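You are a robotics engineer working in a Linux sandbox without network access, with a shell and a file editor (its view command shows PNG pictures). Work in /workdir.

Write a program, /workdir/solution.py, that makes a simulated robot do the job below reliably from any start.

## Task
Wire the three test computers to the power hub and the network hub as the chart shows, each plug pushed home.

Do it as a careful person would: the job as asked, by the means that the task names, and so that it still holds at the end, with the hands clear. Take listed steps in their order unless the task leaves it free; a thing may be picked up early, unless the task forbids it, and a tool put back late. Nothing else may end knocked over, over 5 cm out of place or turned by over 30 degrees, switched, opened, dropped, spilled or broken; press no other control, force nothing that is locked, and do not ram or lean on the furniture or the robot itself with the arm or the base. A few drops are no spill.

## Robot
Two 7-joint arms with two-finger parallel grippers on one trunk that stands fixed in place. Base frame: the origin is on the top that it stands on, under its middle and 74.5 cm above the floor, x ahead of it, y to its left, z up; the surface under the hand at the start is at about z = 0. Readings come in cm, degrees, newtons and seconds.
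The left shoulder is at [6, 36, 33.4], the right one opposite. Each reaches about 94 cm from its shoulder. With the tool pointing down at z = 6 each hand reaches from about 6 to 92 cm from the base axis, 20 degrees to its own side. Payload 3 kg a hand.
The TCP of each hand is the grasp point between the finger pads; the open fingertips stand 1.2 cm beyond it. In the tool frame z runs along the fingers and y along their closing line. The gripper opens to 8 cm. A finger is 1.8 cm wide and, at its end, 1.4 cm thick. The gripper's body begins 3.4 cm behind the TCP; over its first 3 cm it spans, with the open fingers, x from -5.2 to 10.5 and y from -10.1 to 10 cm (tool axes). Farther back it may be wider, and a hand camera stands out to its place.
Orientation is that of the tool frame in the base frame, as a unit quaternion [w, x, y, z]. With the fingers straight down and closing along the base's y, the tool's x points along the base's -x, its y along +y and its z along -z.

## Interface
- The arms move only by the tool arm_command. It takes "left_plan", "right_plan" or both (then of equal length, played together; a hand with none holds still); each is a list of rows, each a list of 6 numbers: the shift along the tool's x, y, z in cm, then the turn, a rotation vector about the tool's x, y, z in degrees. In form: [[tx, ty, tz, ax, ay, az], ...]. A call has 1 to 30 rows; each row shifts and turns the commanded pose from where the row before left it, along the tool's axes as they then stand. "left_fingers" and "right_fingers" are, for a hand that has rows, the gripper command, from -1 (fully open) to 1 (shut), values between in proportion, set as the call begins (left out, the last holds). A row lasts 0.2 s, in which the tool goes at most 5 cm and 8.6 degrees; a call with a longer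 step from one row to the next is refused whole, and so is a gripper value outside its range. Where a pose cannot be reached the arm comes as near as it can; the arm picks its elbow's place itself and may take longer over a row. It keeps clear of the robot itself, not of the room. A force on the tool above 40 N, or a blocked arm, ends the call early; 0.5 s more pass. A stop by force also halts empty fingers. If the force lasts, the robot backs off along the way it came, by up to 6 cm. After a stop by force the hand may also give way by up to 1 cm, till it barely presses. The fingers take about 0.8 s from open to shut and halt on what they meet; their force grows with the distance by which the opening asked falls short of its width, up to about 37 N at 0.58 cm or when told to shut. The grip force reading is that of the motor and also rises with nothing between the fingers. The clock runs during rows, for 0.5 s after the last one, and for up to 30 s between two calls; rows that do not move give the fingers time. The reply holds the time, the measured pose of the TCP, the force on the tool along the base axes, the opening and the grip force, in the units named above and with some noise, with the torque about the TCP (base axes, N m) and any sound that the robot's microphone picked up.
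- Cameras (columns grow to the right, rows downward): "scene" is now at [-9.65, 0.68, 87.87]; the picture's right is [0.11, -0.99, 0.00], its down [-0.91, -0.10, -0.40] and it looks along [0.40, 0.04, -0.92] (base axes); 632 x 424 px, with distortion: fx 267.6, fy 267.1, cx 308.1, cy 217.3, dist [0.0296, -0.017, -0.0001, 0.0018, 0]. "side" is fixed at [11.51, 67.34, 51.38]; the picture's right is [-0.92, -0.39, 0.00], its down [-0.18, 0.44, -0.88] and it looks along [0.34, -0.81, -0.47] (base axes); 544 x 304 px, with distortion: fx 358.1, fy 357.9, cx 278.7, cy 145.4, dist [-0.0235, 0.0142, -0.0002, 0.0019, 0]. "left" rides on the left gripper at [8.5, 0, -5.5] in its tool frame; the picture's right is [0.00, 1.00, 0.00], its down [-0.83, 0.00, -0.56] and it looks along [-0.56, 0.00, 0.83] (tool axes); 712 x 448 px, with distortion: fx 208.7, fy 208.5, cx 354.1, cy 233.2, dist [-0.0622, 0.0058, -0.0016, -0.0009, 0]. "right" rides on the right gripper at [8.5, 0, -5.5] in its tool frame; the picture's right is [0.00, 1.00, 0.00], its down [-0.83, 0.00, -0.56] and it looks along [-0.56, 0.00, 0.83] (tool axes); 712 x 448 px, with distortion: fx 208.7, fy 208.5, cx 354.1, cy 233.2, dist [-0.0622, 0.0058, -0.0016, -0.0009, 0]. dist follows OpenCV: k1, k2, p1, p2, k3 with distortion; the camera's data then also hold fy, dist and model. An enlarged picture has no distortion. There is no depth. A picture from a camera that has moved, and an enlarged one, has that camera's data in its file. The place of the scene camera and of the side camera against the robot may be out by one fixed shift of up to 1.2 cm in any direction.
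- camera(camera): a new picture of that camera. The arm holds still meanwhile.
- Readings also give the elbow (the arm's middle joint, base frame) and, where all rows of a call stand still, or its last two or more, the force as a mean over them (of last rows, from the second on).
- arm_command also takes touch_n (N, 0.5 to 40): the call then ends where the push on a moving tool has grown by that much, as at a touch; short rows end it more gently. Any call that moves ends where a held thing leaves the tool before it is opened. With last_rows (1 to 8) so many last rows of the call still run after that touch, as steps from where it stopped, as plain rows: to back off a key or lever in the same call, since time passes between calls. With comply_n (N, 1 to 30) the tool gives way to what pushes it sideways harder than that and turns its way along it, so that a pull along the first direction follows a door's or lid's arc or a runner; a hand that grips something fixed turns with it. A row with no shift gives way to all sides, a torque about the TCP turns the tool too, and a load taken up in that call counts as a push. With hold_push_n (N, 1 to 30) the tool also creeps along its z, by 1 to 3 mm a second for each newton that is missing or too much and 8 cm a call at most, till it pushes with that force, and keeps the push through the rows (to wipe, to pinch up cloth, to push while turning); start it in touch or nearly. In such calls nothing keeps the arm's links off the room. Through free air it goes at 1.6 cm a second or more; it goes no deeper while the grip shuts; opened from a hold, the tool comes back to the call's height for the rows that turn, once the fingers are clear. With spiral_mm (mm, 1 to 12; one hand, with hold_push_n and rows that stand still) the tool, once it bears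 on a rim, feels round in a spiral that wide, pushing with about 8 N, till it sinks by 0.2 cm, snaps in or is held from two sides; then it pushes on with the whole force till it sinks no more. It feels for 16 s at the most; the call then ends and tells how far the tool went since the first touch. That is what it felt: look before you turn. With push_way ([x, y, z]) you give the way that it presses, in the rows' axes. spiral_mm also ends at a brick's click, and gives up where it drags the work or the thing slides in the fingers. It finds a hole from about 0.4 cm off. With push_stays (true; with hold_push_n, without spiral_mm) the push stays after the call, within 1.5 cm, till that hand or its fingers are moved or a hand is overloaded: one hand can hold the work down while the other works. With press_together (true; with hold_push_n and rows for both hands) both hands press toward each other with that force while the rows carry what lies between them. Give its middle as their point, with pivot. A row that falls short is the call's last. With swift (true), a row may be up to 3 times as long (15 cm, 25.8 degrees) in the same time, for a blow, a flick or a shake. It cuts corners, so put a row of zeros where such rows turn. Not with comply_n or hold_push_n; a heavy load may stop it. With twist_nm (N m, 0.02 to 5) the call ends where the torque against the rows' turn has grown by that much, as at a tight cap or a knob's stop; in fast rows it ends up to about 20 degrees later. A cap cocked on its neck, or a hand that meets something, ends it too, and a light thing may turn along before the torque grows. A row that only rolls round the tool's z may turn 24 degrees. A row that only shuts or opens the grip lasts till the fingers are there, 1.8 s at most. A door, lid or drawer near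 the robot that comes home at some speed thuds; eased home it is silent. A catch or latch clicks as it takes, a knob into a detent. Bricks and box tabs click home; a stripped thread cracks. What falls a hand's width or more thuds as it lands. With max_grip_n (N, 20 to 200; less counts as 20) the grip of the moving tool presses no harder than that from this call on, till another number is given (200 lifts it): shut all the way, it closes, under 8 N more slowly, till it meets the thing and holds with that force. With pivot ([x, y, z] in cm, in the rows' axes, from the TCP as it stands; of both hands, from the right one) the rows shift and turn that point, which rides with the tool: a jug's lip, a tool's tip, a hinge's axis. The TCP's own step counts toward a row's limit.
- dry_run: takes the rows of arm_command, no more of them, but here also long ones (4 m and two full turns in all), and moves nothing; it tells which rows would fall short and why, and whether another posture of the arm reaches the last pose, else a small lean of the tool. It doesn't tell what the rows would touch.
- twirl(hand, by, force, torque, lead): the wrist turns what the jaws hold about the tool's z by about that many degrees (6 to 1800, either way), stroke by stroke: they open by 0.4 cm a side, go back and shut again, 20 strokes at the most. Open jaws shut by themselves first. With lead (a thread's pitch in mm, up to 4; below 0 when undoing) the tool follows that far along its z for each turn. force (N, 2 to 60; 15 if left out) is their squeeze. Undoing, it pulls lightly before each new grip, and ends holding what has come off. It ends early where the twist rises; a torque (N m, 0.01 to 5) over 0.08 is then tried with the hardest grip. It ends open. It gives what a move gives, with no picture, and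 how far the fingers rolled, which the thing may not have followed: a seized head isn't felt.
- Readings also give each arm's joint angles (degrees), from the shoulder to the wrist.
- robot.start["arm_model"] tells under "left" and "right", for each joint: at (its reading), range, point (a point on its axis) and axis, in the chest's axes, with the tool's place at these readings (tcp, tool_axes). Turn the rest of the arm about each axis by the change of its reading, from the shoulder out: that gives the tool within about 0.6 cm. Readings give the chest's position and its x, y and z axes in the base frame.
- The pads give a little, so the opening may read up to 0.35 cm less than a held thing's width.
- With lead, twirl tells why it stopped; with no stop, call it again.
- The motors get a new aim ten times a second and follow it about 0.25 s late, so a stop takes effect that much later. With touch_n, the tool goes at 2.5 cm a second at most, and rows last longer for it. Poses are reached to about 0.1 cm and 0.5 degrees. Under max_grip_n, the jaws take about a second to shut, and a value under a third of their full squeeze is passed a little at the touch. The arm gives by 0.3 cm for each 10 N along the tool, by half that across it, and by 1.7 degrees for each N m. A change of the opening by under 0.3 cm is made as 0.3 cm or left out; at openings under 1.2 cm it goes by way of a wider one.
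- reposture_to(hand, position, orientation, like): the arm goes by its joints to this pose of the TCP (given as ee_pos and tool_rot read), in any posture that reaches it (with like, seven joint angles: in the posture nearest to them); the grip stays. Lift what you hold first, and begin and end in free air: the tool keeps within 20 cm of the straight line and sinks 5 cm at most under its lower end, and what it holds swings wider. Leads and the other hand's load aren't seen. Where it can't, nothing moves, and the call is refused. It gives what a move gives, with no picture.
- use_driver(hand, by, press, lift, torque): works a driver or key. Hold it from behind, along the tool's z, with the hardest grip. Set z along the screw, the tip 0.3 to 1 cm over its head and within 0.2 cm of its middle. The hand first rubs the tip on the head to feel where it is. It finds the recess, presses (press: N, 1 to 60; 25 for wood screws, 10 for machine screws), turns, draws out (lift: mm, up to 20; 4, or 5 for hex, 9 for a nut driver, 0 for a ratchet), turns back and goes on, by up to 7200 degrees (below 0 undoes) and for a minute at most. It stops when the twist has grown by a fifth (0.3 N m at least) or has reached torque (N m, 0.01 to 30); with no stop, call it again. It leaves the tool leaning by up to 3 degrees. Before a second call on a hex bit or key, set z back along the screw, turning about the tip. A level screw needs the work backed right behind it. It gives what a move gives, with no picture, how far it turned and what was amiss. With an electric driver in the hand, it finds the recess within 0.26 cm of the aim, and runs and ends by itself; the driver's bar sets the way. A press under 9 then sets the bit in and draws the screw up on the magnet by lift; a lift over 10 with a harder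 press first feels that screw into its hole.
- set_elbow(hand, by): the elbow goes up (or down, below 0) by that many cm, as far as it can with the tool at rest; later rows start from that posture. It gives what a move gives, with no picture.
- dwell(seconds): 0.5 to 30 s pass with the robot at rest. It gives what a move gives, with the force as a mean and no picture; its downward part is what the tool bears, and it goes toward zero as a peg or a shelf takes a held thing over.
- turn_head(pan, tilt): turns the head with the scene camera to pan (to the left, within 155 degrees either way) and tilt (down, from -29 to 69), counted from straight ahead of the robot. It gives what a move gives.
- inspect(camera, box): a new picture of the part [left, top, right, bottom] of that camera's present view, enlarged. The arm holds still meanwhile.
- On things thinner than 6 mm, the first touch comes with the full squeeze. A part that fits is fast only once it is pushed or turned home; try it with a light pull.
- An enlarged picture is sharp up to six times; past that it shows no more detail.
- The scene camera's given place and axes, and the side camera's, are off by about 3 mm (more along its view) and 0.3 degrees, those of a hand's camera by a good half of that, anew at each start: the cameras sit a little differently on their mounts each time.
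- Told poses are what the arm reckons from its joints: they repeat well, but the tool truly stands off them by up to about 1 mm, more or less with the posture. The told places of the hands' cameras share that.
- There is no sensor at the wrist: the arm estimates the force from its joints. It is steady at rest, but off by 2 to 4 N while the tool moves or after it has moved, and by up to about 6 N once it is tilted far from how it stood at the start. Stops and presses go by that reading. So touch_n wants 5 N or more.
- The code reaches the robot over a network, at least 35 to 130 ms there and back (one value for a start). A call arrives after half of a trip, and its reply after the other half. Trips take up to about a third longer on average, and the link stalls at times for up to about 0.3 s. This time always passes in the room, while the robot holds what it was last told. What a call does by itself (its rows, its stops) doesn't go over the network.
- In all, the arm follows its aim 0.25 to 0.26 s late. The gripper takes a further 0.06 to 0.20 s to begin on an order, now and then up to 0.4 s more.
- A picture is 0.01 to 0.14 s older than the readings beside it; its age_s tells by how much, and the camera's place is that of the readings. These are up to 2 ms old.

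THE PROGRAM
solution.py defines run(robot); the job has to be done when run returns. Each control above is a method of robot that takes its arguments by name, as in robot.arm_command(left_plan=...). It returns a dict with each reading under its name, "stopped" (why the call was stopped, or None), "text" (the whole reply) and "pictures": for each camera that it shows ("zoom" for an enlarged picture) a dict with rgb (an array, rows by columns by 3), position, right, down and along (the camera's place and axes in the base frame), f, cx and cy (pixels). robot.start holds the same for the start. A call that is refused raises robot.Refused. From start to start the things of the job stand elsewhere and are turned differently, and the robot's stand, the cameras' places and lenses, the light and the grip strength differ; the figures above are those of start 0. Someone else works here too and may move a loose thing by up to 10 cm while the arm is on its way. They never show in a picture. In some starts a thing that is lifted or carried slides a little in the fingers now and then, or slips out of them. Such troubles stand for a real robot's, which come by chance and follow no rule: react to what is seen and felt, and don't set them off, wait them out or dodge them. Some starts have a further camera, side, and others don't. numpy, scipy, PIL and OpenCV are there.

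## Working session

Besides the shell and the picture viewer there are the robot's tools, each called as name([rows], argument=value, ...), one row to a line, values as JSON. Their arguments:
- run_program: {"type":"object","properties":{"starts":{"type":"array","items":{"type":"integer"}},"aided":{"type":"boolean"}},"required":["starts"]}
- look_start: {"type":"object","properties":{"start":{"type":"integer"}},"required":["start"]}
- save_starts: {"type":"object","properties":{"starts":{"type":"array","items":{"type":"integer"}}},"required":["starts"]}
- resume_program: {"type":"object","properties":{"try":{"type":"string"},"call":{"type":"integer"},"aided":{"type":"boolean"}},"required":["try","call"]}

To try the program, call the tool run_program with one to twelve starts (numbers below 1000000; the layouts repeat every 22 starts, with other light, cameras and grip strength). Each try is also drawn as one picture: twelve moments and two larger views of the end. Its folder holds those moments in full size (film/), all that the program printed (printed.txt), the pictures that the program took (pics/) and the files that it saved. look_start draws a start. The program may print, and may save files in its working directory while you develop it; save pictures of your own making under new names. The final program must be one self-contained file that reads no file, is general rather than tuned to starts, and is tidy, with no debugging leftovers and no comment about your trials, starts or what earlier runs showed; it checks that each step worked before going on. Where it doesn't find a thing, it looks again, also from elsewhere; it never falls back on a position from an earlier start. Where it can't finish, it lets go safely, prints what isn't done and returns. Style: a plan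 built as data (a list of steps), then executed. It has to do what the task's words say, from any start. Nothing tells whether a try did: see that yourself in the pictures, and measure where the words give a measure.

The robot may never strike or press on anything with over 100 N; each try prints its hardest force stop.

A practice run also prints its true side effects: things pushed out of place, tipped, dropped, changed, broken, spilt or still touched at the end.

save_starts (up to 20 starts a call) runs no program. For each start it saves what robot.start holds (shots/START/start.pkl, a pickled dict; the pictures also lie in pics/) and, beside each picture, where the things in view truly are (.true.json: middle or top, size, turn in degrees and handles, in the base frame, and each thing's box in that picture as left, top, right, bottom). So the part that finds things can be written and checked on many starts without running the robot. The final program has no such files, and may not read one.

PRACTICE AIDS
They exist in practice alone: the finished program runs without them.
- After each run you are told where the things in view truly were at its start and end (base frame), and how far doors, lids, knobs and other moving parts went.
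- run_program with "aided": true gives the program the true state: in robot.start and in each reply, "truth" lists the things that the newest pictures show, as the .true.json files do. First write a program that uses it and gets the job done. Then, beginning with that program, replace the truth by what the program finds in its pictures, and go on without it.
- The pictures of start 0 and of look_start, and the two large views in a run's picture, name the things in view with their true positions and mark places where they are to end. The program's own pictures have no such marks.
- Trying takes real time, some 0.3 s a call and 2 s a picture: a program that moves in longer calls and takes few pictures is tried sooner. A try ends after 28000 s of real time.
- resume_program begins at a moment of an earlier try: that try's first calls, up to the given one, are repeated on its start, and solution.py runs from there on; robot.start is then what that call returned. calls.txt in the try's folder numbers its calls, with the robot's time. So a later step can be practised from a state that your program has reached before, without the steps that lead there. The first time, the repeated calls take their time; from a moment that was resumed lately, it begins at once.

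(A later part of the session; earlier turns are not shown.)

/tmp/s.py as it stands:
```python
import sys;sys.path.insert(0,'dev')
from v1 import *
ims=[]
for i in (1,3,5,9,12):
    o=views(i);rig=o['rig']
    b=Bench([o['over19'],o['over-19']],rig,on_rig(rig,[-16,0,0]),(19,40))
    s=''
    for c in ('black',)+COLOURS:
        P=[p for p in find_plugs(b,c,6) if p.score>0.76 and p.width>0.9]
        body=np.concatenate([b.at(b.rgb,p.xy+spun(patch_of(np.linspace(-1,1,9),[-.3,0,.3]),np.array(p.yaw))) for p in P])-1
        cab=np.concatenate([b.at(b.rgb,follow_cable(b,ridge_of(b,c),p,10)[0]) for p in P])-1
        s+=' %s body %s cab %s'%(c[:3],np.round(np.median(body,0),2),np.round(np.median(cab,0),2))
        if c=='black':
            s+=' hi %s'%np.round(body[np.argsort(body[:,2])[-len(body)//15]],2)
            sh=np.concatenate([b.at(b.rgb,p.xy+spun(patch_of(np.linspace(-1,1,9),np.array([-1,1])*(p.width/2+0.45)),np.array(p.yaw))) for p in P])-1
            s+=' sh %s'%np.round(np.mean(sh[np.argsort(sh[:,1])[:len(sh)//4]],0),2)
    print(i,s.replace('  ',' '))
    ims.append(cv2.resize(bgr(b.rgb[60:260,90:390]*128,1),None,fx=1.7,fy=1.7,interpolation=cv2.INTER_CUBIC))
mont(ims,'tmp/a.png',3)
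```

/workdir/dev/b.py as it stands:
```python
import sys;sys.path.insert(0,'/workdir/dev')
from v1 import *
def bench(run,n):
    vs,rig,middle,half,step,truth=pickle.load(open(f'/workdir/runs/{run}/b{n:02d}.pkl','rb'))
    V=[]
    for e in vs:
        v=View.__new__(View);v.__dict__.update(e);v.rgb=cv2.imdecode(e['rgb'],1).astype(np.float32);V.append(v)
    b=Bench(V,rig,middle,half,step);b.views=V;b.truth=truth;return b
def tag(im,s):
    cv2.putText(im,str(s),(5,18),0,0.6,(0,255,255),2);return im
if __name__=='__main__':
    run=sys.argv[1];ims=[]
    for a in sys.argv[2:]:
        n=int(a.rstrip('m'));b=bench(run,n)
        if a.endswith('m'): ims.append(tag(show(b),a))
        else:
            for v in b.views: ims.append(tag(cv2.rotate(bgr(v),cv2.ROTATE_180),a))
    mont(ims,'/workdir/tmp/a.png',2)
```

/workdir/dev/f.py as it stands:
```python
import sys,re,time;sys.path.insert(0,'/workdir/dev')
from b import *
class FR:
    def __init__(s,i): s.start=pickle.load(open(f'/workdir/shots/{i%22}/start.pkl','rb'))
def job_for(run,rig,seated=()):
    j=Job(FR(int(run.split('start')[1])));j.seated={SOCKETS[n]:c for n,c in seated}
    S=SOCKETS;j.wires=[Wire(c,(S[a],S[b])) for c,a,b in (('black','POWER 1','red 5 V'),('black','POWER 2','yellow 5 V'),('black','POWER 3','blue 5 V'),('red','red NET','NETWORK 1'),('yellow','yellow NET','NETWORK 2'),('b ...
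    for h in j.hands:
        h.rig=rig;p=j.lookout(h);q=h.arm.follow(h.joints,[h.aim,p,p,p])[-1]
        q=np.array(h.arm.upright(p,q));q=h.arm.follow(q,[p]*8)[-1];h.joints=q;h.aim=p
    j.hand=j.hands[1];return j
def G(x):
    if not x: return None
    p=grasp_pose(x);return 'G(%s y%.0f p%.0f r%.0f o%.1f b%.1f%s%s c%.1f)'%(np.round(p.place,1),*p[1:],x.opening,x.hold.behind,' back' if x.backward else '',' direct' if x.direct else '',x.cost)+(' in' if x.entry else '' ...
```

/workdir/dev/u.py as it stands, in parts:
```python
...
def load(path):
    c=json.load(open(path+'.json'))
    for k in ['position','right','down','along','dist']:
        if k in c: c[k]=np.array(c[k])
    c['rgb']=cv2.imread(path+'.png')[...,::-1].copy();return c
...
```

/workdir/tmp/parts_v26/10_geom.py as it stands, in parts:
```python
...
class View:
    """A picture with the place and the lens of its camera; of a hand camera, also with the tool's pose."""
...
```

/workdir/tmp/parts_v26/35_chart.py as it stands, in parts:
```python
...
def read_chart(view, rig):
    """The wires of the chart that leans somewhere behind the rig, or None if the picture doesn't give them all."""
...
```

```bash
cd /workdir; sed -n 15,26p runs/042_start108/calls.txt; python - <<'EOF'
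import sys,json;sys.path.insert(0,'/workdir/dev')
from f import *
from PIL import Image
for n in ('019','022','024'):
    p=json.load(open(f'runs/042_start108/pics/{n}_zoom.json'));p['rgb']=np.array(Image.open(f'runs/042_start108/pics/{n}_zoom.png').convert('RGB'))
    r=read_chart(View(p),np.array([40.52,-6.98,4.11,0.1]));print(n,p['position'],r and [(w.colour,w.sockets[0].name,w.sockets[1].name) for w in r])
EOF
ls runs/042_start108/pics | sed -n 9,40p | tr '\n' ' '
```

```text
15 26.1 s inspect
16 28.6 s arm_command
17 28.7 s inspect
18 31.5 s arm_command
19 31.6 s inspect
20 34.4 s arm_command
21 34.5 s inspect
22 36.3 s arm_command
23 36.4 s inspect
24 36.5 s inspect
25 44.6 s arm_command
26 44.7 s inspect
019 [30.03, -6.83, 15.61] None
022 [30.11, 10.27, 15.36] None
024 [29.98, -23.69, 15.39] None
006_zoom.json 006_zoom.png 008_zoom.json 008_zoom.png 011_zoom.json 011_zoom.png 019_zoom.json 019_zoom.png 022_zoom.json 022_zoom.png 024_zoom.json 024_zoom.png 027_zoom.json 027_zoom.png 029_zoom.json 029_zoom.png 030_zoom.json 030_zoom.png 033_zoom.json 033_zoom.png 046_zoom.json 046_zoom.png 047_zoom.json 047_zoom.png 050_zoom.json 050_zoom.png 063_zoom.json 063_zoom.png 064_zoom.json 064_zoom.png 068_zoom.json 068_zoom.png 
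```

```bash
cd /workdir; python - <<'EOF'
import sys,json;sys.path.insert(0,'/workdir/dev')
from f import *
from PIL import Image
for n in ('027',):
    p=json.load(open(f'runs/042_start108/pics/{n}_zoom.json'));p['rgb']=np.array(Image.open(f'runs/042_start108/pics/{n}_zoom.png').convert('RGB'))
    r=read_chart(View(p),np.array([40.52,-6.98,4.11,0.1]));print(n,p['position'],r and [(w.colour,w.sockets[0].name,w.sockets[1].name) for w in r])
EOF
```

```text
027 [35.1, -7.0, 41.56] [('black', 'POWER 1', 'red 5 V'), ('blue', 'blue NET', 'NETWORK 3'), ('black', 'POWER 2', 'yellow 5 V'), ('yellow', 'yellow NET', 'NETWORK 2'), ('black', 'POWER 3', 'blue 5 V'), ('red', 'red NET', 'NETWORK 1')]
```

run_program(starts=[133,130,110,112,113,114,116,117,118,119,120,123])

```text
start 133: the program ran to its end; ended at 1361 s after 735 calls; force stops 0; side effects: none; picture: runs/044_start133/film.png
truly, at the start (base frame, cm): power lead middle [23.4, 7.6, 0.4]; flat power plug middle [32.0, 14.2, 0.5], turned -65.0 degrees; round power plug middle [32.3, 9.6, 0.6], turned -58.0 degrees; power lead middle [31.2, 8.5, 0.8]; flat power plug middle [40.9, 8.4, 0.5], turned -99.0 degrees; round power plug middle [40.1, 3.8, 0.6], turned -99.0 degrees; power lead middle [26.5, -0.3, 0.5]; flat power plug middle [36.3, -2.9, 0.5], turned -117.0 degrees; round power plug middle [34.0, -6.8, 0.6], turned -120.0 degrees; red patch lead middle [30.6, -29.6, 0.3]; red patch plug middle [40.2, -25.7, 0.6], turned -81.0 degrees; red patch plug middle [41.0, -30.2, 0.6], turned -81.0 degrees; yellow patch lead middle [23.5, -38.0, 0.3]; yellow patch plug middle [33.4, -35.4, 0.6], turned -88.0 degrees; yellow patch plug middle [33.6, -40.0, 0.6], turned -88.0 degrees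; blue patch lead middle [29.0, -11.4, 0.3]
truly, at the end (base frame, cm): power lead middle [35.4, -2.4, 2.4]; flat power plug middle [44.1, 6.2, 4.2], turned -90.0 degrees; round power plug middle [44.2, -10.2, 4.2], turned -90.0 degrees; power lead middle [38.4, -8.7, 3.3]; flat power plug middle [44.1, 2.7, 4.2], turned 92.0 degrees; round power plug middle [44.2, -18.2, 4.2], turned -91.0 degrees; power lead middle [35.0, 3.5, 1.9]; flat power plug middle [44.1, 9.6, 4.2], turned -90.0 degrees; round power plug middle [44.1, -2.2, 4.1], turned -90.0 degrees; red patch lead middle [36.0, -16.2, 2.8]; red patch plug middle [44.4, -5.8, 4.2], turned -90.0 degrees; red patch plug middle [44.4, -26.8, 4.2], turned -90.0 degrees; yellow patch lead middle [35.2, -22.0, 3.3]; yellow patch plug middle [44.4, -13.8, 4.2], turned -90.0 degrees; yellow patch plug middle [44.4, -30.2, 4.2], turned -90.0 degrees; blue patch lead middle [37.1, -23.4, 3.3]
All six leads are in as the chart shows.

start 130: the program ran to its end; ended at 809 s after 454 calls; force stops 0; side effects: none; picture: runs/044_start130/film.png
truly, at the start (base frame, cm): power lead middle [23.0, 11.1, 0.3]; flat power plug middle [29.5, 18.8, 0.5], turned -54.0 degrees; round power plug middle [32.3, 15.1, 0.6], turned -54.0 degrees; power lead middle [21.3, 3.7, 0.3]; flat power plug middle [30.1, 8.7, 0.5], turned -73.0 degrees; round power plug middle [31.4, 4.3, 0.6], turned -73.0 degrees; power lead middle [19.3, -4.7, 0.3]; flat power plug middle [28.9, -1.5, 0.5], turned -85.0 degrees; round power plug middle [29.4, -6.1, 0.6], turned -85.0 degrees; red patch lead middle [21.9, -17.6, 0.4]; red patch plug middle [31.2, -19.8, 0.6], turned -122.0 degrees; red patch plug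 middle [31.1, -23.4, 0.6], turned -111.0 degrees; yellow patch lead middle [24.4, -36.8, 0.3]; yellow patch plug middle [34.2, -33.7, 0.6], turned -85.0 degrees; yellow patch plug middle [34.6, -38.2, 0.6], turned -85.0 degrees; blue patch lead middle [23.7, -12.5, 0.4]
truly, at the end (base frame, cm): power lead middle [29.8, 8.5, 2.7]; flat power plug middle [39.1, 14.6, 4.2], turned -90.0 degrees; round power plug middle [39.2, 2.8, 4.2], turned -90.0 degrees; power lead middle [30.4, 3.0, 2.3]; flat power plug middle [39.1, 11.2, 4.2], turned -90.0 degrees; round power plug middle [39.2, -5.2, 4.2], turned -90.0 degrees; power lead middle [31.1, -2.7, 2.7]; flat power plug middle [39.1, 7.8, 4.2], turned -89.0 degrees; round power plug middle [39.2, -13.2, 4.2], turned -90.0 degrees; red patch lead middle [31.0, -11.4, 2.6]; red patch plug middle [39.3, -0.8, 4.2], turned -90.0 degrees; red patch plug middle [39.4, -21.8, 4.2], turned -90.0 degrees; yellow patch lead middle [30.3, -16.9, 2.6]; yellow patch plug middle [39.4, -8.8, 4.2], turned -90.0 degrees; yellow patch plug middle [39.4, -25.2, 4.2], turned -90.0 degrees; blue patch lead middle [29.9, -22.4, 2.2]
All six leads are in as the chart shows.

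start 110: the program ran to its end; ended at 895 s after 502 calls; force stops 0; side effects: none; picture: runs/044_start110/film.png
truly, at the start (base frame, cm): power lead middle [22.8, 20.5, 0.3]; flat power plug middle [32.9, 19.6, 0.5], turned -108.0 degrees; round power plug middle [31.5, 15.2, 0.6], turned -108.0 degrees; power lead middle [21.8, 5.9, 0.3]; flat power plug middle [32.1, 8.2, 0.5], turned -85.0 degrees; round power plug middle [31.1, 4.7, 0.6], turned -81.0 degrees; power lead middle [24.3, -2.3, 0.3]; flat power plug middle [33.9, -0.8, 0.5], turned -91.0 degrees; round power plug middle [34.3, -4.3, 0.6], turned -91.0 degrees; red patch lead middle [22.7, -23.2, 0.3]; red patch plug middle [32.1, -19.0, 0.6], turned -79.0 degrees; red patch plug middle [33.0, -23.5, 0.6], turned -79.0 degrees; yellow patch lead middle [24.0, -30.2, 0.3]; yellow patch plug middle [34.0, -27.5, 0.6], turned -88.0 degrees; yellow patch plug middle [34.2, -32.1, 0.6], turned -88.0 degrees; blue patch lead middle [23.2, -9.1, 0.3]
truly, at the end (base frame, cm): power lead middle [30.3, 2.9, 2.5]; flat power plug middle [39.1, 11.2, 4.2], turned -90.0 degrees; round power plug middle [39.2, -5.2, 4.2], turned -90.0 degrees; power lead middle [29.9, 8.5, 2.2]; flat power plug middle [39.1, 14.6, 4.2], turned -90.0 degrees; round power plug middle [39.2, 2.8, 4.2], turned -90.0 degrees; power lead middle [31.2, -2.7, 2.6]; flat power plug middle [39.1, 7.8, 4.2], turned -90.0 degrees; round power plug middle [39.2, -13.2, 4.2], turned -90.0 degrees; red patch lead middle [31.1, -11.1, 2.7]; red patch plug middle [39.4, -0.8, 4.2], turned -90.0 degrees; red patch plug middle [39.4, -21.8, 4.2], turned -90.0 degrees; yellow patch lead middle [30.4, -17.3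, 2.4]; yellow patch plug middle [39.4, -8.8, 4.2], turned -90.0 degrees; yellow patch plug middle [39.4, -25.2, 4.2], turned -90.0 degrees; blue patch lead middle [30.4, -21.1, 2.7]
All six leads are in as the chart shows.

start 112: the program ran to its end; ended at 737 s after 415 calls; force stops 0; side effects: none; picture: runs/044_start112/film.png
truly, at the start (base frame, cm): power lead middle [23.8, 25.7, 0.3]; flat power plug middle [33.7, 24.2, 0.5], turned -112.0 degrees; round power plug middle [32.1, 19.9, 0.6], turned -112.0 degrees; power lead middle [24.3, 8.5, 0.3]; flat power plug middle [33.5, 12.6, 0.5], turned -79.0 degrees; round power plug middle [34.4, 8.1, 0.6], turned -79.0 degrees; power lead middle [21.6, -4.6, 0.3]; flat power plug middle [30.0, 1.0, 0.5], turned -69.0 degrees; round power plug middle [31.6, -3.3, 0.6], turned -70.0 degrees; red patch lead middle [25.2, -18.8, 0.3]; red patch plug middle [35.6, -18.3, 0.6], turned -101.0 degrees; red patch plug middle [34.7, -22.9, 0.6], turned -101.0 degrees; yellow patch lead middle [24.8, -32.7, 0.3]; yellow patch plug middle [35.0, -33.5, 0.6], turned -107.0 degrees; yellow patch plug middle [33.7, -37.9, 0.6], turned -107.0 degrees; blue patch lead middle [23.1, -12.4, 0.3]
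truly, at the end (base frame, cm): power lead middle [29.9, 8.6, 2.3]; flat power plug middle [39.1, 14.6, 4.2], turned -90.0 degrees; round power plug middle [39.2, 2.8, 4.2], turned -90.0 degrees; power lead middle [30.4, 2.9, 2.3]; flat power plug middle [39.1, 11.2, 4.2], turned -90.0 degrees; round power plug middle [39.2, -5.2, 4.2], turned -90.0 degrees; power lead middle [31.3, -2.7, 2.4]; flat power plug middle [39.1, 7.8, 4.2], turned -90.0 degrees; round power plug middle [39.2, -13.2, 4.2], turned -90.0 degrees; red patch lead middle [31.0, -11.2, 2.6]; red patch plug middle [39.4, -0.8, 4.2], turned -90.0 degrees; red patch plug middle [39.4, -21.8, 4.2], turned -91.0 degrees; yellow patch lead middle [30.4, -17.5, 2.5]; yellow patch plug middle [39.4, -8.8, 4.2], turned -90.0 degrees; yellow patch plug middle [39.4, -25.2, 4.2], turned -90.0 degrees; blue patch lead middle [30.2, -21.2, 2.8]
All six leads are in as the chart shows.

start 113: the program ran to its end; ended at 1028 s after 542 calls; force stops 0; side effects: none; picture: runs/044_start113/film.png
truly, at the start (base frame, cm): power lead middle [25.0, 21.5, 0.3]; flat power plug middle [35.1, 21.4, 0.5], turned -103.0 degrees; round power plug middle [34.1, 16.9, 0.6], turned -103.0 degrees; power lead middle [20.3, 6.9, 0.3]; flat power plug middle [28.6, 11.9, 0.5], turned -77.0 degrees; round power plug middle [30.8, 7.5, 0.6], turned -78.0 degrees; power lead middle [19.3, 1.7, 0.4]; flat power plug middle [29.1, -0.7, 0.5], turned -115.0 degrees; round power plug middle [27.1, -4.6, 0.6], turned -118.0 degrees; red patch lead middle [25.3, -21.9, 0.3]; red patch plug middle [34.8, -17.7, 0.6], turned -79.0 degrees; red patch plug middle [35.7, -22.3, 0.6], turned -79.0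 degrees; yellow patch lead middle [27.4, -35.6, 0.3]; yellow patch plug middle [37.6, -34.2, 0.6], turned -95.0 degrees; yellow patch plug middle [37.1, -38.8, 0.6], turned -95.0 degrees; blue patch lead middle [23.5, -10.0, 0.3]
truly, at the end (base frame, cm): power lead middle [29.8, 8.7, 2.5]; flat power plug middle [39.2, 14.6, 4.2], turned -90.0 degrees; round power plug middle [39.2, 2.8, 4.2], turned -90.0 degrees; power lead middle [30.3, 3.0, 2.5]; flat power plug middle [39.2, 11.2, 4.2], turned -90.0 degrees; round power plug middle [39.2, -5.2, 4.2], turned -90.0 degrees; power lead middle [31.2, -2.7, 2.5]; flat power plug middle [39.1, 7.8, 4.2], turned -90.0 degrees; round power plug middle [39.2, -13.2, 4.2], turned -90.0 degrees; red patch lead middle [31.2, -11.2, 2.2]; red patch plug middle [39.3, -0.8, 4.1], turned -90.0 degrees; red patch plug middle [39.4, -21.8, 4.2], turned -90.0 degrees; yellow patch lead middle [30.4, -17.8, 2.5]; yellow patch plug middle [39.4, -8.8, 4.2], turned -90.0 degrees; yellow patch plug middle [39.4, -25.2, 4.2], turned -90.0 degrees; blue patch lead middle [30.3, -20.9, 2.3]
All six leads are in as the chart shows.

start 114: the program ran to its end; ended at 1039 s after 562 calls; force stops 0; side effects: none; picture: runs/044_start114/film.png
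truly, at the start (base frame, cm): power lead middle [31.4, 17.1, 0.3]; flat power plug middle [41.4, 15.7, 0.5], turned -111.0 degrees; round power plug middle [39.8, 11.4, 0.6], turned -111.0 degrees; power lead middle [31.9, 3.6, 0.3]; flat power plug middle [41.8, 5.7, 0.5], turned -91.0 degrees; round power plug middle [41.7, 1.1, 0.6], turned -91.0 degrees; power lead middle [28.6, -9.4, 0.3]; flat power plug middle [38.0, -5.7, 0.5], turned -82.0 degrees; round power plug middle [38.7, -10.3, 0.6], turned -82.0 degrees; red patch lead middle [24.5, -24.6, 0.3]; red patch plug middle [34.9, -24.0, 0.6], turned -99.0 degrees; red patch plug middle [34.1, -28.5, 0.6], turned -100.0 degrees; yellow patch lead middle [29.3, -40.8, 0.3]; yellow patch plug middle [38.5, -36.2, 0.6], turned -76.0 degrees; yellow patch plug middle [39.6, -40.7, 0.6], turned -76.0 degrees; blue patch lead middle [25.0, -16.2, 0.3]
truly, at the end (base frame, cm): power lead middle [37.6, -2.5, 3.3]; flat power plug middle [44.1, 6.2, 4.2], turned -89.0 degrees; round power plug middle [44.1, -10.2, 4.3], turned 165.0 degrees; power lead middle [34.9, 3.7, 2.1]; flat power plug middle [44.1, 9.6, 4.2], turned -90.0 degrees; round power plug middle [44.2, -2.2, 4.2], turned -90.0 degrees; power lead middle [36.3, -7.9, 2.2]; flat power plug middle [44.1, 2.8, 4.2], turned -89.0 degrees; round power plug middle [44.2, -18.2, 4.1], turned -90.0 degrees; red patch lead middle [36.1, -16.1, 2.6]; red patch plug middle [44.4, -5.8, 4.2], turned -90.0 degrees; red patch plug middle [44.4, -26.8, 4.2], turned -90.0 degrees; yellow patch lead middle [35.3, -22.2, 2.5]; yellow patch plug middle [44.4, -13.8, 4.2], turned -90.0 degrees; yellow patch plug middle [44.4, -30.2, 4.2], turned -90.0 degrees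; blue patch lead middle [34.9, -27.2, 2.1]
All six leads are in as the chart shows.

start 116: the program ran to its end; ended at 812 s after 465 calls; force stops 0; side effects: none; picture: runs/044_start116/film.png
truly, at the start (base frame, cm): power lead middle [27.8, 16.9, 0.3]; flat power plug middle [37.5, 19.8, 0.5], turned -86.0 degrees; round power plug middle [37.8, 15.2, 0.6], turned -86.0 degrees; power lead middle [25.6, 8.1, 0.3]; flat power plug middle [35.7, 8.5, 0.5], turned -101.0 degrees; round power plug middle [34.9, 4.0, 0.6], turned -101.0 degrees; power lead middle [27.0, -4.1, 0.4]; flat power plug middle [37.0, -0.7, 0.5], turned -80.0 degrees; round power plug middle [36.6, -5.5, 0.6], turned -83.0 degrees; red patch lead middle [25.8, -17.7, 0.3]; red patch plug middle [35.8, -20.4, 0.6], turned -118.0 degrees; red patch plug middle [33.7, -24.4, 0.6], turned -118.0 degrees; yellow patch lead middle [27.6, -38.2, 0.3]; yellow patch plug middle [36.0, -32.2, 0.6], turned -67.0 degrees; yellow patch plug middle [37.7, -36.4, 0.6], turned -67.0 degrees; blue patch lead middle [30.4, -8.1, 0.3]
truly, at the end (base frame, cm): power lead middle [36.1, -2.7, 2.8]; flat power plug middle [44.1, 7.8, 4.2], turned -90.0 degrees; round power plug middle [44.2, -13.1, 4.2], turned -92.0 degrees; power lead middle [34.8, 8.6, 2.2]; flat power plug middle [44.1, 14.6, 4.1], turned -89.0 degrees; round power plug middle [44.2, 2.8, 4.2], turned -90.0 degrees; power lead middle [35.3, 3.0, 2.5]; flat power plug middle [44.1, 11.2, 4.2], turned -90.0 degrees; round power plug middle [44.2, -5.2, 4.2], turned -90.0 degrees; red patch lead middle [36.1, -11.1, 2.7]; red patch plug middle [44.4, -0.8, 4.2], turned -90.0 degrees; red patch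 plug middle [44.4, -21.8, 4.2], turned -90.0 degrees; yellow patch lead middle [35.4, -17.5, 2.5]; yellow patch plug middle [44.4, -8.8, 4.2], turned -90.0 degrees; yellow patch plug middle [44.4, -25.2, 4.2], turned -90.0 degrees; blue patch lead middle [35.2, -21.2, 2.7]
All six leads are in as the chart shows.

start 117: the program ran to its end; ended at 809 s after 464 calls; force stops 0; side effects: none; picture: runs/044_start117/film.png
truly, at the start (base frame, cm): power lead middle [28.3, 18.7, 0.3]; flat power plug middle [37.9, 15.5, 0.5], turned -121.0 degrees; round power plug middle [35.6, 11.6, 0.6], turned -121.0 degrees; power lead middle [22.4, 5.6, 0.3]; flat power plug middle [32.1, 2.9, 0.5], turned -119.0 degrees; round power plug middle [30.0, -1.0, 0.6], turned -117.0 degrees; power lead middle [31.6, -3.2, 0.3]; flat power plug middle [40.3, 2.4, 0.5], turned -100.0 degrees; round power plug middle [39.5, -2.1, 0.6], turned -100.0 degrees; red patch lead middle [23.5, -24.5, 0.3]; red patch plug middle [33.8, -24.4, 0.6], turned -102.0 degrees; red patch plug middle [32.8, -28.9, 0.6], turned -103.0 degrees; yellow patch lead middle [24.7, -38.0, 0.3]; yellow patch plug middle [34.4, -34.6, 0.6], turned -84.0 degrees; yellow patch plug middle [34.9, -39.2, 0.6], turned -84.0 degrees; blue patch lead middle [30.4, -18.0, 0.3]
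truly, at the end (base frame, cm): power lead middle [34.9, 3.6, 2.3]; flat power plug middle [44.1, 9.6, 4.2], turned -90.0 degrees; round power plug middle [44.2, -2.2, 4.2], turned -90.0 degrees; power lead middle [35.4, -2.0, 2.3]; flat power plug middle [44.1, 6.2, 4.2], turned -90.0 degrees; round power plug middle [44.2, -10.2, 4.2], turned -90.0 degrees; power lead middle [36.8, -8.7, 2.4]; flat power plug middle [44.2, 2.8, 4.2], turned -90.0 degrees; round power plug middle [44.2, -18.2, 4.2], turned -90.0 degrees; red patch lead middle [36.1, -16.1, 2.6]; red patch plug middle [44.4, -5.8, 4.2], turned -90.0 degrees; red patch plug middle [44.3, -26.8, 4.2], turned -90.0 degrees; yellow patch lead middle [35.4, -22.6, 2.4]; yellow patch plug middle [44.4, -13.8, 4.2], turned -90.0 degrees; yellow patch plug middle [44.4, -30.2, 4.2], turned -90.0 degrees; blue patch lead middle [35.2, -25.9, 2.8]
All six leads are in as the chart shows.

start 118: the program ran to its end; ended at 723 s after 420 calls; force stops 0; side effects: none; picture: runs/044_start118/film.png
truly, at the start (base frame, cm): power lead middle [30.0, 22.3, 0.3]; flat power plug middle [39.6, 25.5, 0.5], turned -85.0 degrees; round power plug middle [40.0, 20.9, 0.6], turned -85.0 degrees; power lead middle [19.0, 7.6, 0.3]; flat power plug middle [29.0, 8.6, 0.5], turned -97.0 degrees; round power plug middle [28.4, 4.0, 0.6], turned -97.0 degrees; power lead middle [28.7, -6.0, 0.3]; flat power plug middle [36.0, -8.1, 0.5], turned -87.0 degrees; round power plug middle [36.2, -12.7, 0.6], turned -88.0 degrees; red patch lead middle [23.7, -19.2, 0.3]; red patch plug middle [33.9, -17.6, 0.6], turned -94.0 degrees; red patch plug middle [33.6, -22.2, 0.6], turned -94.0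 degrees; yellow patch lead middle [23.1, -34.9, 0.3]; yellow patch plug middle [30.1, -27.4, 0.6], turned -56.0 degrees; yellow patch plug middle [32.7, -31.2, 0.6], turned -56.0 degrees; blue patch lead middle [18.8, -11.2, 0.3]
truly, at the end (base frame, cm): power lead middle [29.9, 8.7, 2.2]; flat power plug middle [39.1, 14.6, 4.2], turned -90.0 degrees; round power plug middle [39.2, 2.8, 4.2], turned -90.0 degrees; power lead middle [30.5, 3.0, 2.0]; flat power plug middle [39.1, 11.2, 4.2], turned -90.0 degrees; round power plug middle [39.1, -5.2, 4.1], turned -89.0 degrees; power lead middle [32.0, -1.6, 3.0]; flat power plug middle [39.1, 7.8, 4.2], turned -89.0 degrees; round power plug middle [39.2, -13.2, 4.2], turned -90.0 degrees; red patch lead middle [30.9, -11.4, 2.9]; red patch plug middle [39.4, -0.8, 4.2], turned -90.0 degrees; red patch plug middle [39.4, -21.8, 4.2], turned -90.0 degrees; yellow patch lead middle [31.3, -18.3, 3.1]; yellow patch plug middle [39.4, -8.8, 4.2], turned -90.0 degrees; yellow patch plug middle [39.4, -25.2, 4.2], turned -90.0 degrees; blue patch lead middle [30.0, -21.9, 2.3]
All six leads are in as the chart shows.

start 119: the program ran to its end; ended at 1037 s after 563 calls; force stops 0; side effects: none; picture: runs/044_start119/film.png
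truly, at the start (base frame, cm): power lead middle [23.4, 15.8, 0.3]; flat power plug middle [33.1, 13.0, 0.5], turned -119.0 degrees; round power plug middle [30.9, 9.0, 0.6], turned -119.0 degrees; power lead middle [30.2, 2.0, 0.3]; flat power plug middle [39.8, 5.1, 0.5], turned -85.0 degrees; round power plug middle [40.2, 0.5, 0.6], turned -85.0 degrees; power lead middle [28.6, -4.9, 0.3]; flat power plug middle [38.5, -3.0, 0.5], turned -92.0 degrees; round power plug middle [38.3, -7.6, 0.6], turned -92.0 degrees; red patch lead middle [29.6, -20.8, 0.3]; red patch plug middle [39.4, -24.1, 0.6], turned -121.0 degrees; red patch plug middle [37.1, -27.9, 0.6], turned -122.0 degrees; yellow patch lead middle [29.3, -42.7, 0.3]; yellow patch plug middle [38.9, -38.7, 0.6], turned -80.0 degrees; yellow patch plug middle [39.6, -43.3, 0.6], turned -81.0 degrees; blue patch lead middle [27.6, -11.2, 1.8]
truly, at the end (base frame, cm): power lead middle [35.3, -2.1, 2.8]; flat power plug middle [44.1, 6.2, 4.2], turned -90.0 degrees; round power plug middle [44.2, -10.2, 4.2], turned -91.0 degrees; power lead middle [34.9, 3.8, 2.2]; flat power plug middle [44.1, 9.7, 4.2], turned -92.0 degrees; round power plug middle [44.2, -2.2, 4.2], turned -90.0 degrees; power lead middle [36.0, -7.8, 2.6]; flat power plug middle [44.1, 2.7, 4.2], turned -87.0 degrees; round power plug middle [44.2, -18.2, 4.2], turned -91.0 degrees; red patch lead middle [36.0, -16.1, 2.7]; red patch plug middle [44.4, -5.8, 4.2], turned -90.0 degrees; red patch plug middle [44.4, -26.8, 4.2], turned -90.0 degrees; yellow patch lead middle [35.3, -21.9, 2.7]; yellow patch plug middle [44.4, -13.8, 4.2], turned -90.0 degrees; yellow patch plug middle [44.4, -30.2, 4.2], turned -90.0 degrees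; blue patch lead middle [34.8, -27.8, 2.3]
All six leads are in as the chart shows.

start 120: the program ran to its end; ended at 782 s after 446 calls; force stops 0; side effects: none; picture: runs/044_start120/film.png
truly, at the start (base frame, cm): power lead middle [27.3, 22.8, 0.3]; flat power plug middle [37.2, 21.0, 0.5], turned -113.0 degrees; round power plug middle [35.4, 16.8, 0.6], turned -113.0 degrees; power lead middle [24.1, 3.0, 0.3]; flat power plug middle [32.7, 8.3, 0.5], turned -71.0 degrees; round power plug middle [34.2, 4.0, 0.6], turned -71.0 degrees; power lead middle [26.4, -7.6, 0.4]; flat power plug middle [36.4, -6.0, 0.5], turned -94.0 degrees; round power plug middle [36.1, -10.5, 0.6], turned -94.0 degrees; red patch lead middle [19.0, -20.3, 0.3]; red patch plug middle [29.4, -20.3, 0.6], turned -103.0 degrees; red patch plug middle [28.3, -24.8, 0.6], turned -103.0 degrees; yellow patch lead middle [30.5, -38.5, 0.3]; yellow patch plug middle [40.2, -35.1, 0.6], turned -84.0 degrees; yellow patch plug middle [40.7, -39.7, 0.6], turned -84.0 degrees; blue patch lead middle [19.6, -10.0, 0.3]
truly, at the end (base frame, cm): power lead middle [30.3, 2.8, 2.6]; flat power plug middle [39.1, 11.2, 4.2], turned -90.0 degrees; round power plug middle [39.2, -5.2, 4.2], turned -91.0 degrees; power lead middle [31.3, -2.7, 2.3]; flat power plug middle [39.1, 7.8, 4.2], turned -90.0 degrees; round power plug middle [39.2, -13.2, 4.2], turned -91.0 degrees; power lead middle [29.8, 8.7, 2.2]; flat power plug middle [39.1, 14.6, 4.1], turned -90.0 degrees; round power plug middle [39.2, 2.8, 4.2], turned -91.0 degrees; red patch lead middle [31.0, -11.2, 2.7]; red patch plug middle [39.4, -0.8, 4.2], turned -90.0 degrees; red patch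 plug middle [39.4, -21.8, 4.2], turned -90.0 degrees; yellow patch lead middle [30.3, -17.0, 2.7]; yellow patch plug middle [39.3, -8.8, 4.2], turned -90.0 degrees; yellow patch plug middle [39.4, -25.2, 4.2], turned -90.0 degrees; blue patch lead middle [29.8, -22.7, 2.4]
All six leads are in as the chart shows.

start 123: the program ran to its end; ended at 768 s after 429 calls; force stops 0; side effects: none; picture: runs/044_start123/film.png
truly, at the start (base frame, cm): power lead middle [25.9, 8.6, 0.3]; flat power plug middle [33.6, 15.2, 0.5], turned -63.0 degrees; round power plug middle [35.7, 11.1, 0.6], turned -63.0 degrees; power lead middle [28.0, -1.1, 0.3]; flat power plug middle [36.4, 4.4, 0.5], turned -70.0 degrees; round power plug middle [38.0, 0.1, 0.6], turned -70.0 degrees; power lead middle [28.2, -8.6, 0.3]; flat power plug middle [37.6, -5.0, 0.5], turned -82.0 degrees; round power plug middle [38.2, -9.5, 0.6], turned -82.0 degrees; red patch lead middle [30.4, -27.2, 0.3]; red patch plug middle [39.8, -23.0, 0.6], turned -79.0 degrees; red patch plug middle [40.7, -27.5, 0.6], turned -79.0 degrees; yellow patch lead middle [23.4, -37.4, 0.3]; yellow patch plug middle [33.4, -34.9, 0.6], turned -89.0 degrees; yellow patch plug middle [33.5, -39.5, 0.6], turned -89.0 degrees; blue patch lead middle [28.7, -19.1, 0.3]
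truly, at the end (base frame, cm): power lead middle [35.3, -2.1, 2.5]; flat power plug middle [44.1, 6.2, 4.2], turned -90.0 degrees; round power plug middle [44.2, -10.2, 4.2], turned -90.0 degrees; power lead middle [34.9, 3.6, 2.1]; flat power plug middle [44.1, 9.6, 4.1], turned -90.0 degrees; round power plug middle [44.2, -2.2, 4.2], turned -90.0 degrees; power lead middle [36.2, -7.7, 2.6]; flat power plug middle [44.1, 2.8, 4.2], turned -90.0 degrees; round power plug middle [44.2, -18.2, 4.2], turned -90.0 degrees; red patch lead middle [36.0, -16.1, 2.7]; red patch plug middle [44.4, -5.8, 4.2], turned -90.0 degrees; red patch plug middle [44.4, -26.8, 4.2], turned -91.0 degrees; yellow patch lead middle [35.3, -22.5, 2.7]; yellow patch plug middle [44.4, -13.8, 4.2], turned -90.0 degrees; yellow patch plug middle [44.4, -30.2, 4.3], turned -90.0 degrees; blue patch lead middle [35.3, -25.8, 3.0]
All six leads are in as the chart shows.
```

```bash
cd /workdir; python dev/s.py 044 | grep -v -E "regrip|spirals 1" | cut -c1-170
```

```text
== 044_start110 All six leads are in as the chart shows.
  #145 pick_up -> False () 18.41 2.66 | <blue patch [34.4 -10.1] y51 s1.00 w1.45> G([33.9 -10.4 1.5] y31 p20 r0 o3.0 b0.0 direct c1.1) in[-0.6 1.] leave blue NET left
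  #262 put_down P([28.2 16.4 1.5] y34 p12 r0) 7.40 -> | <black flat [33.3 17.5] y44 s0.91 w1.64> G([31.2 15.6 1.5] y34 p12 r0 o2.6 b2.5 c4.5) POWER 2 right
  jump#405 False 1.40 [78. 13. 5. 109. -9. 66. -42.] [74. 11. 7. 119. 2. 48. -51.] P([15. -21.6 28.] y-130 p-10 r0)
  seat 78 POWER 2 False
  #499 press_home POWER 2 -> None
   {'in': 12, 'sweep': 4, 'roll': 7, 'spiral': 2} True t=864 cpu=82
== 044_start112 All six leads are in as the chart shows.
   {'in': 12, 'sweep': 1, 'roll': 4, 'spiral': 1} True t=723 cpu=79
== 044_start113 All six leads are in as the chart shows.
  #365 push_in POWER 1 -> False | <black flat [32.8 20.1] y52 s0.95 w1.60> G([32.4 19.8 1.8] y52 p20 r-5 o2.4 b0.0 direct c0.8) POWER 1 right
  #371 put_down P([29.9 18.6 1.6] y40 p27 r0) 7.40 -> 2.08 | <black flat [32.8 20.1] y52 s0.95 w1.60> G([32.4 19.8 1.8] y52 p20 r-5 o2.4 b0.0 direct c0.8) POWER 1 right
  stop#394 the arm was blocked (forearm on something outside); the comm [32.38 -5.6 34.48]
  elbow (12.49 -44.30 64.30)
  #410 pick_up -> False (0.19) 18.53 | <yellow patch [31.9 -32.4] y16 s0.96 w1.50> G([25.5 -34.1 1.6] y10 p-22 r0 o2.0 b6.8 c6.2) yellow NET left
  #427 put_down P([25.5 -25.8 1.5] y20 p-10 r0) 4.00 -> | <yellow patch [31.9 -32.5] y17 s0.95 w1.50> G([26.8 -33.9 1.5] y14 p-10 r0 o1.3 b5.3 c6.0) yellow NET left
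  #439 pick_up -> False (0.19) 18.37 | <yellow patch [31.9 -32.5] y17 s0.95 w1.50> G([26.8 -33.9 1.5] y14 p-10 r0 o1.3 b5.3 c6.0) yellow NET left
  jump#453 False 0.48 [74. 13. 8. 108. -9. 67. -39.] [72. 13. 9. 111. -7. 61. -40.] P([16.8 -21.6 28.] y-125 p-10 r0)
   {'in': 12, 'sweep': 4, 'roll': 8, 'spiral': 2} True t=1012 cpu=106
== 044_start114 All six leads are in as the chart shows.
  #251 pick_up -> False () 7.01 | <black flat [36.4 14.2] y-19 s0.85 w1.69> G([35.5 14.5 1.4] y-19 p4 r-0 o2.5 b0.7 direct c1.1) in[0.2 0.6] leave yellow 5 V right
  #264 pick_up -> False (0.07) 18.61 | <black flat [36.4 14.2] y-19 s0.85 w1.69> G([35.5 14.5 1.4] y-19 p4 r-0 o2.5 b0.7 direct c1.1) in[0.2 0.6] leave yellow 5 V right
  #277 pick_up -> False (0.07) 18.61 | <black flat [36.4 14.2] y-19 s0.85 w1.69> G([35.5 14.5 1.4] y-19 p4 r-0 o2.5 b0.7 direct c1.1) in[0.2 0.6] leave yellow 5 V right
  #288 pick_up -> False () 18.57 1.95 | <black flat [36.4 14.2] y-19 s0.85 w1.69> G([35.5 14.5 1.4] y-19 p4 r-0 o2.5 b0.7 direct c1.1) in[0.2 0.6] leave yellow 5 V right
  #389 put_down P([30.2 -32.5 1.4] y40 p4 r0) 4.00 -> | <yellow patch [38.3 -36.3] y12 s1.00 w1.44> G([31.5 -37.7 1.4] y4 p4 r0 o2.0 b6.8 c5.2) yellow NET left
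  #474 push_in yellow NET -> False 5.24 | <yellow patch [27.4 -23.4] y56 s1.00 w1.45> G([27.4 -23.5 1.4] y46 p-4 r0 o2.6 b0.0 direct c0.3) yellow NET left
  #481 put_down P([37.3 -14.1 1.4] y20 p6 r0) 7.40 -> 5.24 | <yellow patch [27.4 -23.4] y56 s1.00 w1.45> G([27.4 -23.5 1.4] y46 p-4 r0 o2.6 b0.0 direct c0.3) yellow NET l
  #522 pick_up -> False () 18.61 2.18 | <yellow patch [37.4 -12.8] y42 s1.00 w1.65> G([36.5 -13.4 1.5] y32 p12 r0 o2.8 b0.7 direct c0.8) in[0. -0.] yellow NET left
   {'in': 12, 'sweep': 8, 'roll': 6, 'spiral': 6} True t=1025 cpu=98
== 044_start116 All six leads are in as the chart shows.
  stop#50 the held thing left the tool; the commanded pose is now the [35.65 8.38 7.4]
  #54 push_in POWER 1 -> False | <black flat [35.9 8.4] y-12 s0.92 w1.60> G([35.7 8.4 1.4] y-12 p4 r-0 o2.4 b0.0 direct c0.0) POWER 1 left
  #58 put_down P([35.2 9.8 1.5] y40 p10 r0) 7.40 -> | <black flat [35.9 8.4] y-12 s0.92 w1.60> G([35.7 8.4 1.4] y-12 p4 r-0 o2.4 b0.0 direct c0.0) POWER 1 left
  seat 75 red NET False
  #463 press_home red NET -> None
   {'in': 12, 'sweep': 7, 'roll': 1, 'spiral': 0} True t=783 cpu=76
== 044_start117 All six leads are in as the chart shows.
  #107 push_in NETWORK 3 -> False 5.24 | <blue patch [36.4 -19.] y13 s1.00 w1.44> G([36.1 -19. 1.5] y13 p12 r0 o2.3 b0.0 direct c0.2) NETWORK 3 left
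  #114 put_down P([38.1 -29.6 1.6] y-40 p25 r0) 7.40 -> 5.24 | <blue patch [36.4 -19.] y13 s1.00 w1.44> G([36.1 -19. 1.5] y13 p12 r0 o2.3 b0.0 direct c0.2) NETWORK 3 left
   {'in': 12, 'sweep': 1, 'roll': 4, 'spiral': 7} True t=794 cpu=68
== 044_start118 All six leads are in as the chart shows.
  #162 put_down P([28.4 -0.6 1.4] y40 p4 r0) 7.40 -> 1.69 | <black flat [35.9 -8.1] y1 s0.90 w1.65> G([33.2 -8.1 1.4] y11 p4 r0 o2.6 b2.5 c4.3) POWER 3 right
  #210 spirals 3 | <black flat [29.7 1.6] y74 s0.62 w1.70> G([29.7 1.4 1.4] y74 p4 r0 o2.5 b0.0 direct c0.0) POWER 3 right
   {'in': 12, 'sweep': 3, 'roll': 5, 'spiral': 4} True t=706 cpu=60
== 044_start119 All six leads are in as the chart shows.
  jump#82 True 5.03 [72. 43. 4. 77. -15. 54. 59.] [55. 47. 28. 75. -35. 58. 68.] P([28.6 -36.9 20.] y-23 p12 r0)
  #152 put_down P([32.9 -16. 1.6] y0 p22 r0) 7.40 -> | <blue patch [36.3 -15.6] y-27 s1.00 w1.30> G([36. -15.4 1.5] y-27 p12 r-0 o2.2 b0.0 direct c0.2) NETWORK 3 left
  squared (1.73 1.58) 13.00
  #367 push_in POWER 2 -> False 1.61 | <black flat [29.6 7.] y86 s0.91 w1.64> G([29.5 6.8 1.4] y86 p4 r0 o2.5 b0.0 direct c0.5) in[-0.6 0.] leave POWER 2 right
  #374 put_down P([35. 4.6 1.6] y40 p23 r0) 7.40 -> 1.61 | <black flat [29.6 7.] y86 s0.91 w1.64> G([29.5 6.8 1.4] y86 p4 r0 o2.5 b0.0 direct c0.5) in[-0.6 0.] leave POWE
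  #484 put_down P([26.5 -37.8 1.5] y9 p-16 r0) 4.00 -> | <yellow patch [36.3 -40.8] y-15 s0.96 w1.43> G([26.5 -37.8 1.5] y9 p-16 r0 o2.8 b10.3 c7.5) yellow NET left
  #502 put_down P([28.5 -36.1 1.4] y-8 p4 r0) 4.00 -> | <yellow patch [36.3 -40.4] y-17 s1.00 w1.44> G([29.5 -38.6 1.4] y-8 p4 r-0 o2.0 b6.8 c5.2) yellow NET left
   {'in': 12, 'sweep': 3, 'roll': 6, 'spiral': 5} True t=1021 cpu=92
== 044_start120 All six leads are in as the chart shows.
   {'in': 12, 'sweep': 7, 'roll': 5, 'spiral': 3} True t=768 cpu=78
== 044_start123 All six leads are in as the chart shows.
   {'in': 12, 'sweep': 1, 'roll': 3, 'spiral': 4} True t=753 cpu=70
== 044_start130 All six leads are in as the chart shows.
  #125 spirals 2 | <red patch [30.7 -23.1] y-54 s1.00 w1.45> G([30.5 -22.8 1.5] y-54 p12 r-0 o2.3 b0.0 direct c0.2) NETWORK 1 left
  seat 69 POWER 1 False
  #452 press_home POWER 1 -> None
   {'in': 12, 'sweep': 3, 'roll': 5, 'spiral': 3} True t=779 cpu=72
== 044_start133 All six leads are in as the chart shows.
  jump#35 False 2.04 [58. 25. 26. 93. -18. 73. -33.] [53. 22. 28. 104. -12. 56. -36.] P([19.2 -26.6 28.] y-122 p-10 r0)
  #128 put_down P([26.9 4. 1.4] y-0 p4 r0) 4.00 -> 1.66 | <black flat [34.7 12.1] y49 s0.96 w1.60> G([27.7 5.8 1.4] y48 p4 r0 o2.0 b9.3 c6.5) in[-0.9 0.8] POWER 1 right
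  heard#129 pop, thud [36.75 -13. 36.42]
  seat 17 red 5 V False
  #137 press_home red 5 V -> None
  #250 pick_up -> False (0.07) 18.65 | <blue patch [37.2 -12.7] y46 s1.00 w1.55> G([36.5 -13.5 1.5] y46 p12 r0 o2.4 b0.7 direct c1.1) in[0.4 -0.4] leave blue NET left
  #292 pick_up -> False () 6.85 | <black round [42.8 -8.6] y77 s0.97 w1.20> G([39.5 -16.5 1.5] y24 p20 r0 o2.8 b8.3 c8.2) blue 5 V left
  #309 put_down P([31.7 -9.3 1.5] y-40 p20 r0) 4.00 -> 4.14 | <black round [42.8 -8.6] y77 s0.96 w1.25> G([39.5 -16.6 1.5] y26 p20 r0 o2.8 b8.3 c8.5) blue 5 V left
  #312 choose_end -> None
  #315 choose_end -> None
  snag#325 5
  #336 pick_up -> False () 7.07 10.05 | <black round [42.8 -8.6] y77 s0.96 w1.25> G([39.5 -16.6 1.5] y26 p20 r0 o2.8 b8.3 c8.5) blue 5 V left
  heard#346 pop [33.57 -15.02 3.9]
  seat 55 POWER 3 False
  seat 57 blue NET False
  #362 press_home blue NET -> None
  #368 press_home POWER 3 -> None
  #393 choose_end -> None
  #400 pick_up -> False () 6.95 | <black flat [40.1 0.] y40 s0.77 w1.48> G([37.1 -4.5 1.5] y40 p12 r0 o3.4 b5.3 c7.2) leave POWER 3 left
  #403 choose_end -> None
  #403 connect POWER 3-blue 5 V -> False t=737 cpu=90
  seat 70 blue NET False
  #418 press_home blue NET -> None
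  squared (1.73) -13.00
  #653 put_down P([31.8 -4.9 1.4] y-248 p6 r0) 7.40 -> 1.83 | <black flat [37.8 0.3] y112 s0.87 w1.48> G([37.9 -0.5 1.8] y-248 p-4 r-10 o2.1 b0.7 direct c2.6) in[-0.2 0.6
  #670 pick_up -> False () 18.56 2.18 | <black flat [31.5 -4.4] y147 s0.87 w1.70> G([32.3 -4.9 1.4] y-213 p4 r0 o2.5 b0.7 direct c2.3) in[1.1 1.8] leave POWER 3 left
  #722 spirals 2 | <black flat [29.9 -6.7] y170 s0.76 w1.60> G([30.1 -6.7 1.4] y-190 p4 r0 o2.4 b0.0 direct c0.5) in[-0.3 -0.2] POWER 3 left
   {'in': 14, 'sweep': 8, 'roll': 6, 'spiral': 3} True t=1347 cpu=140
```

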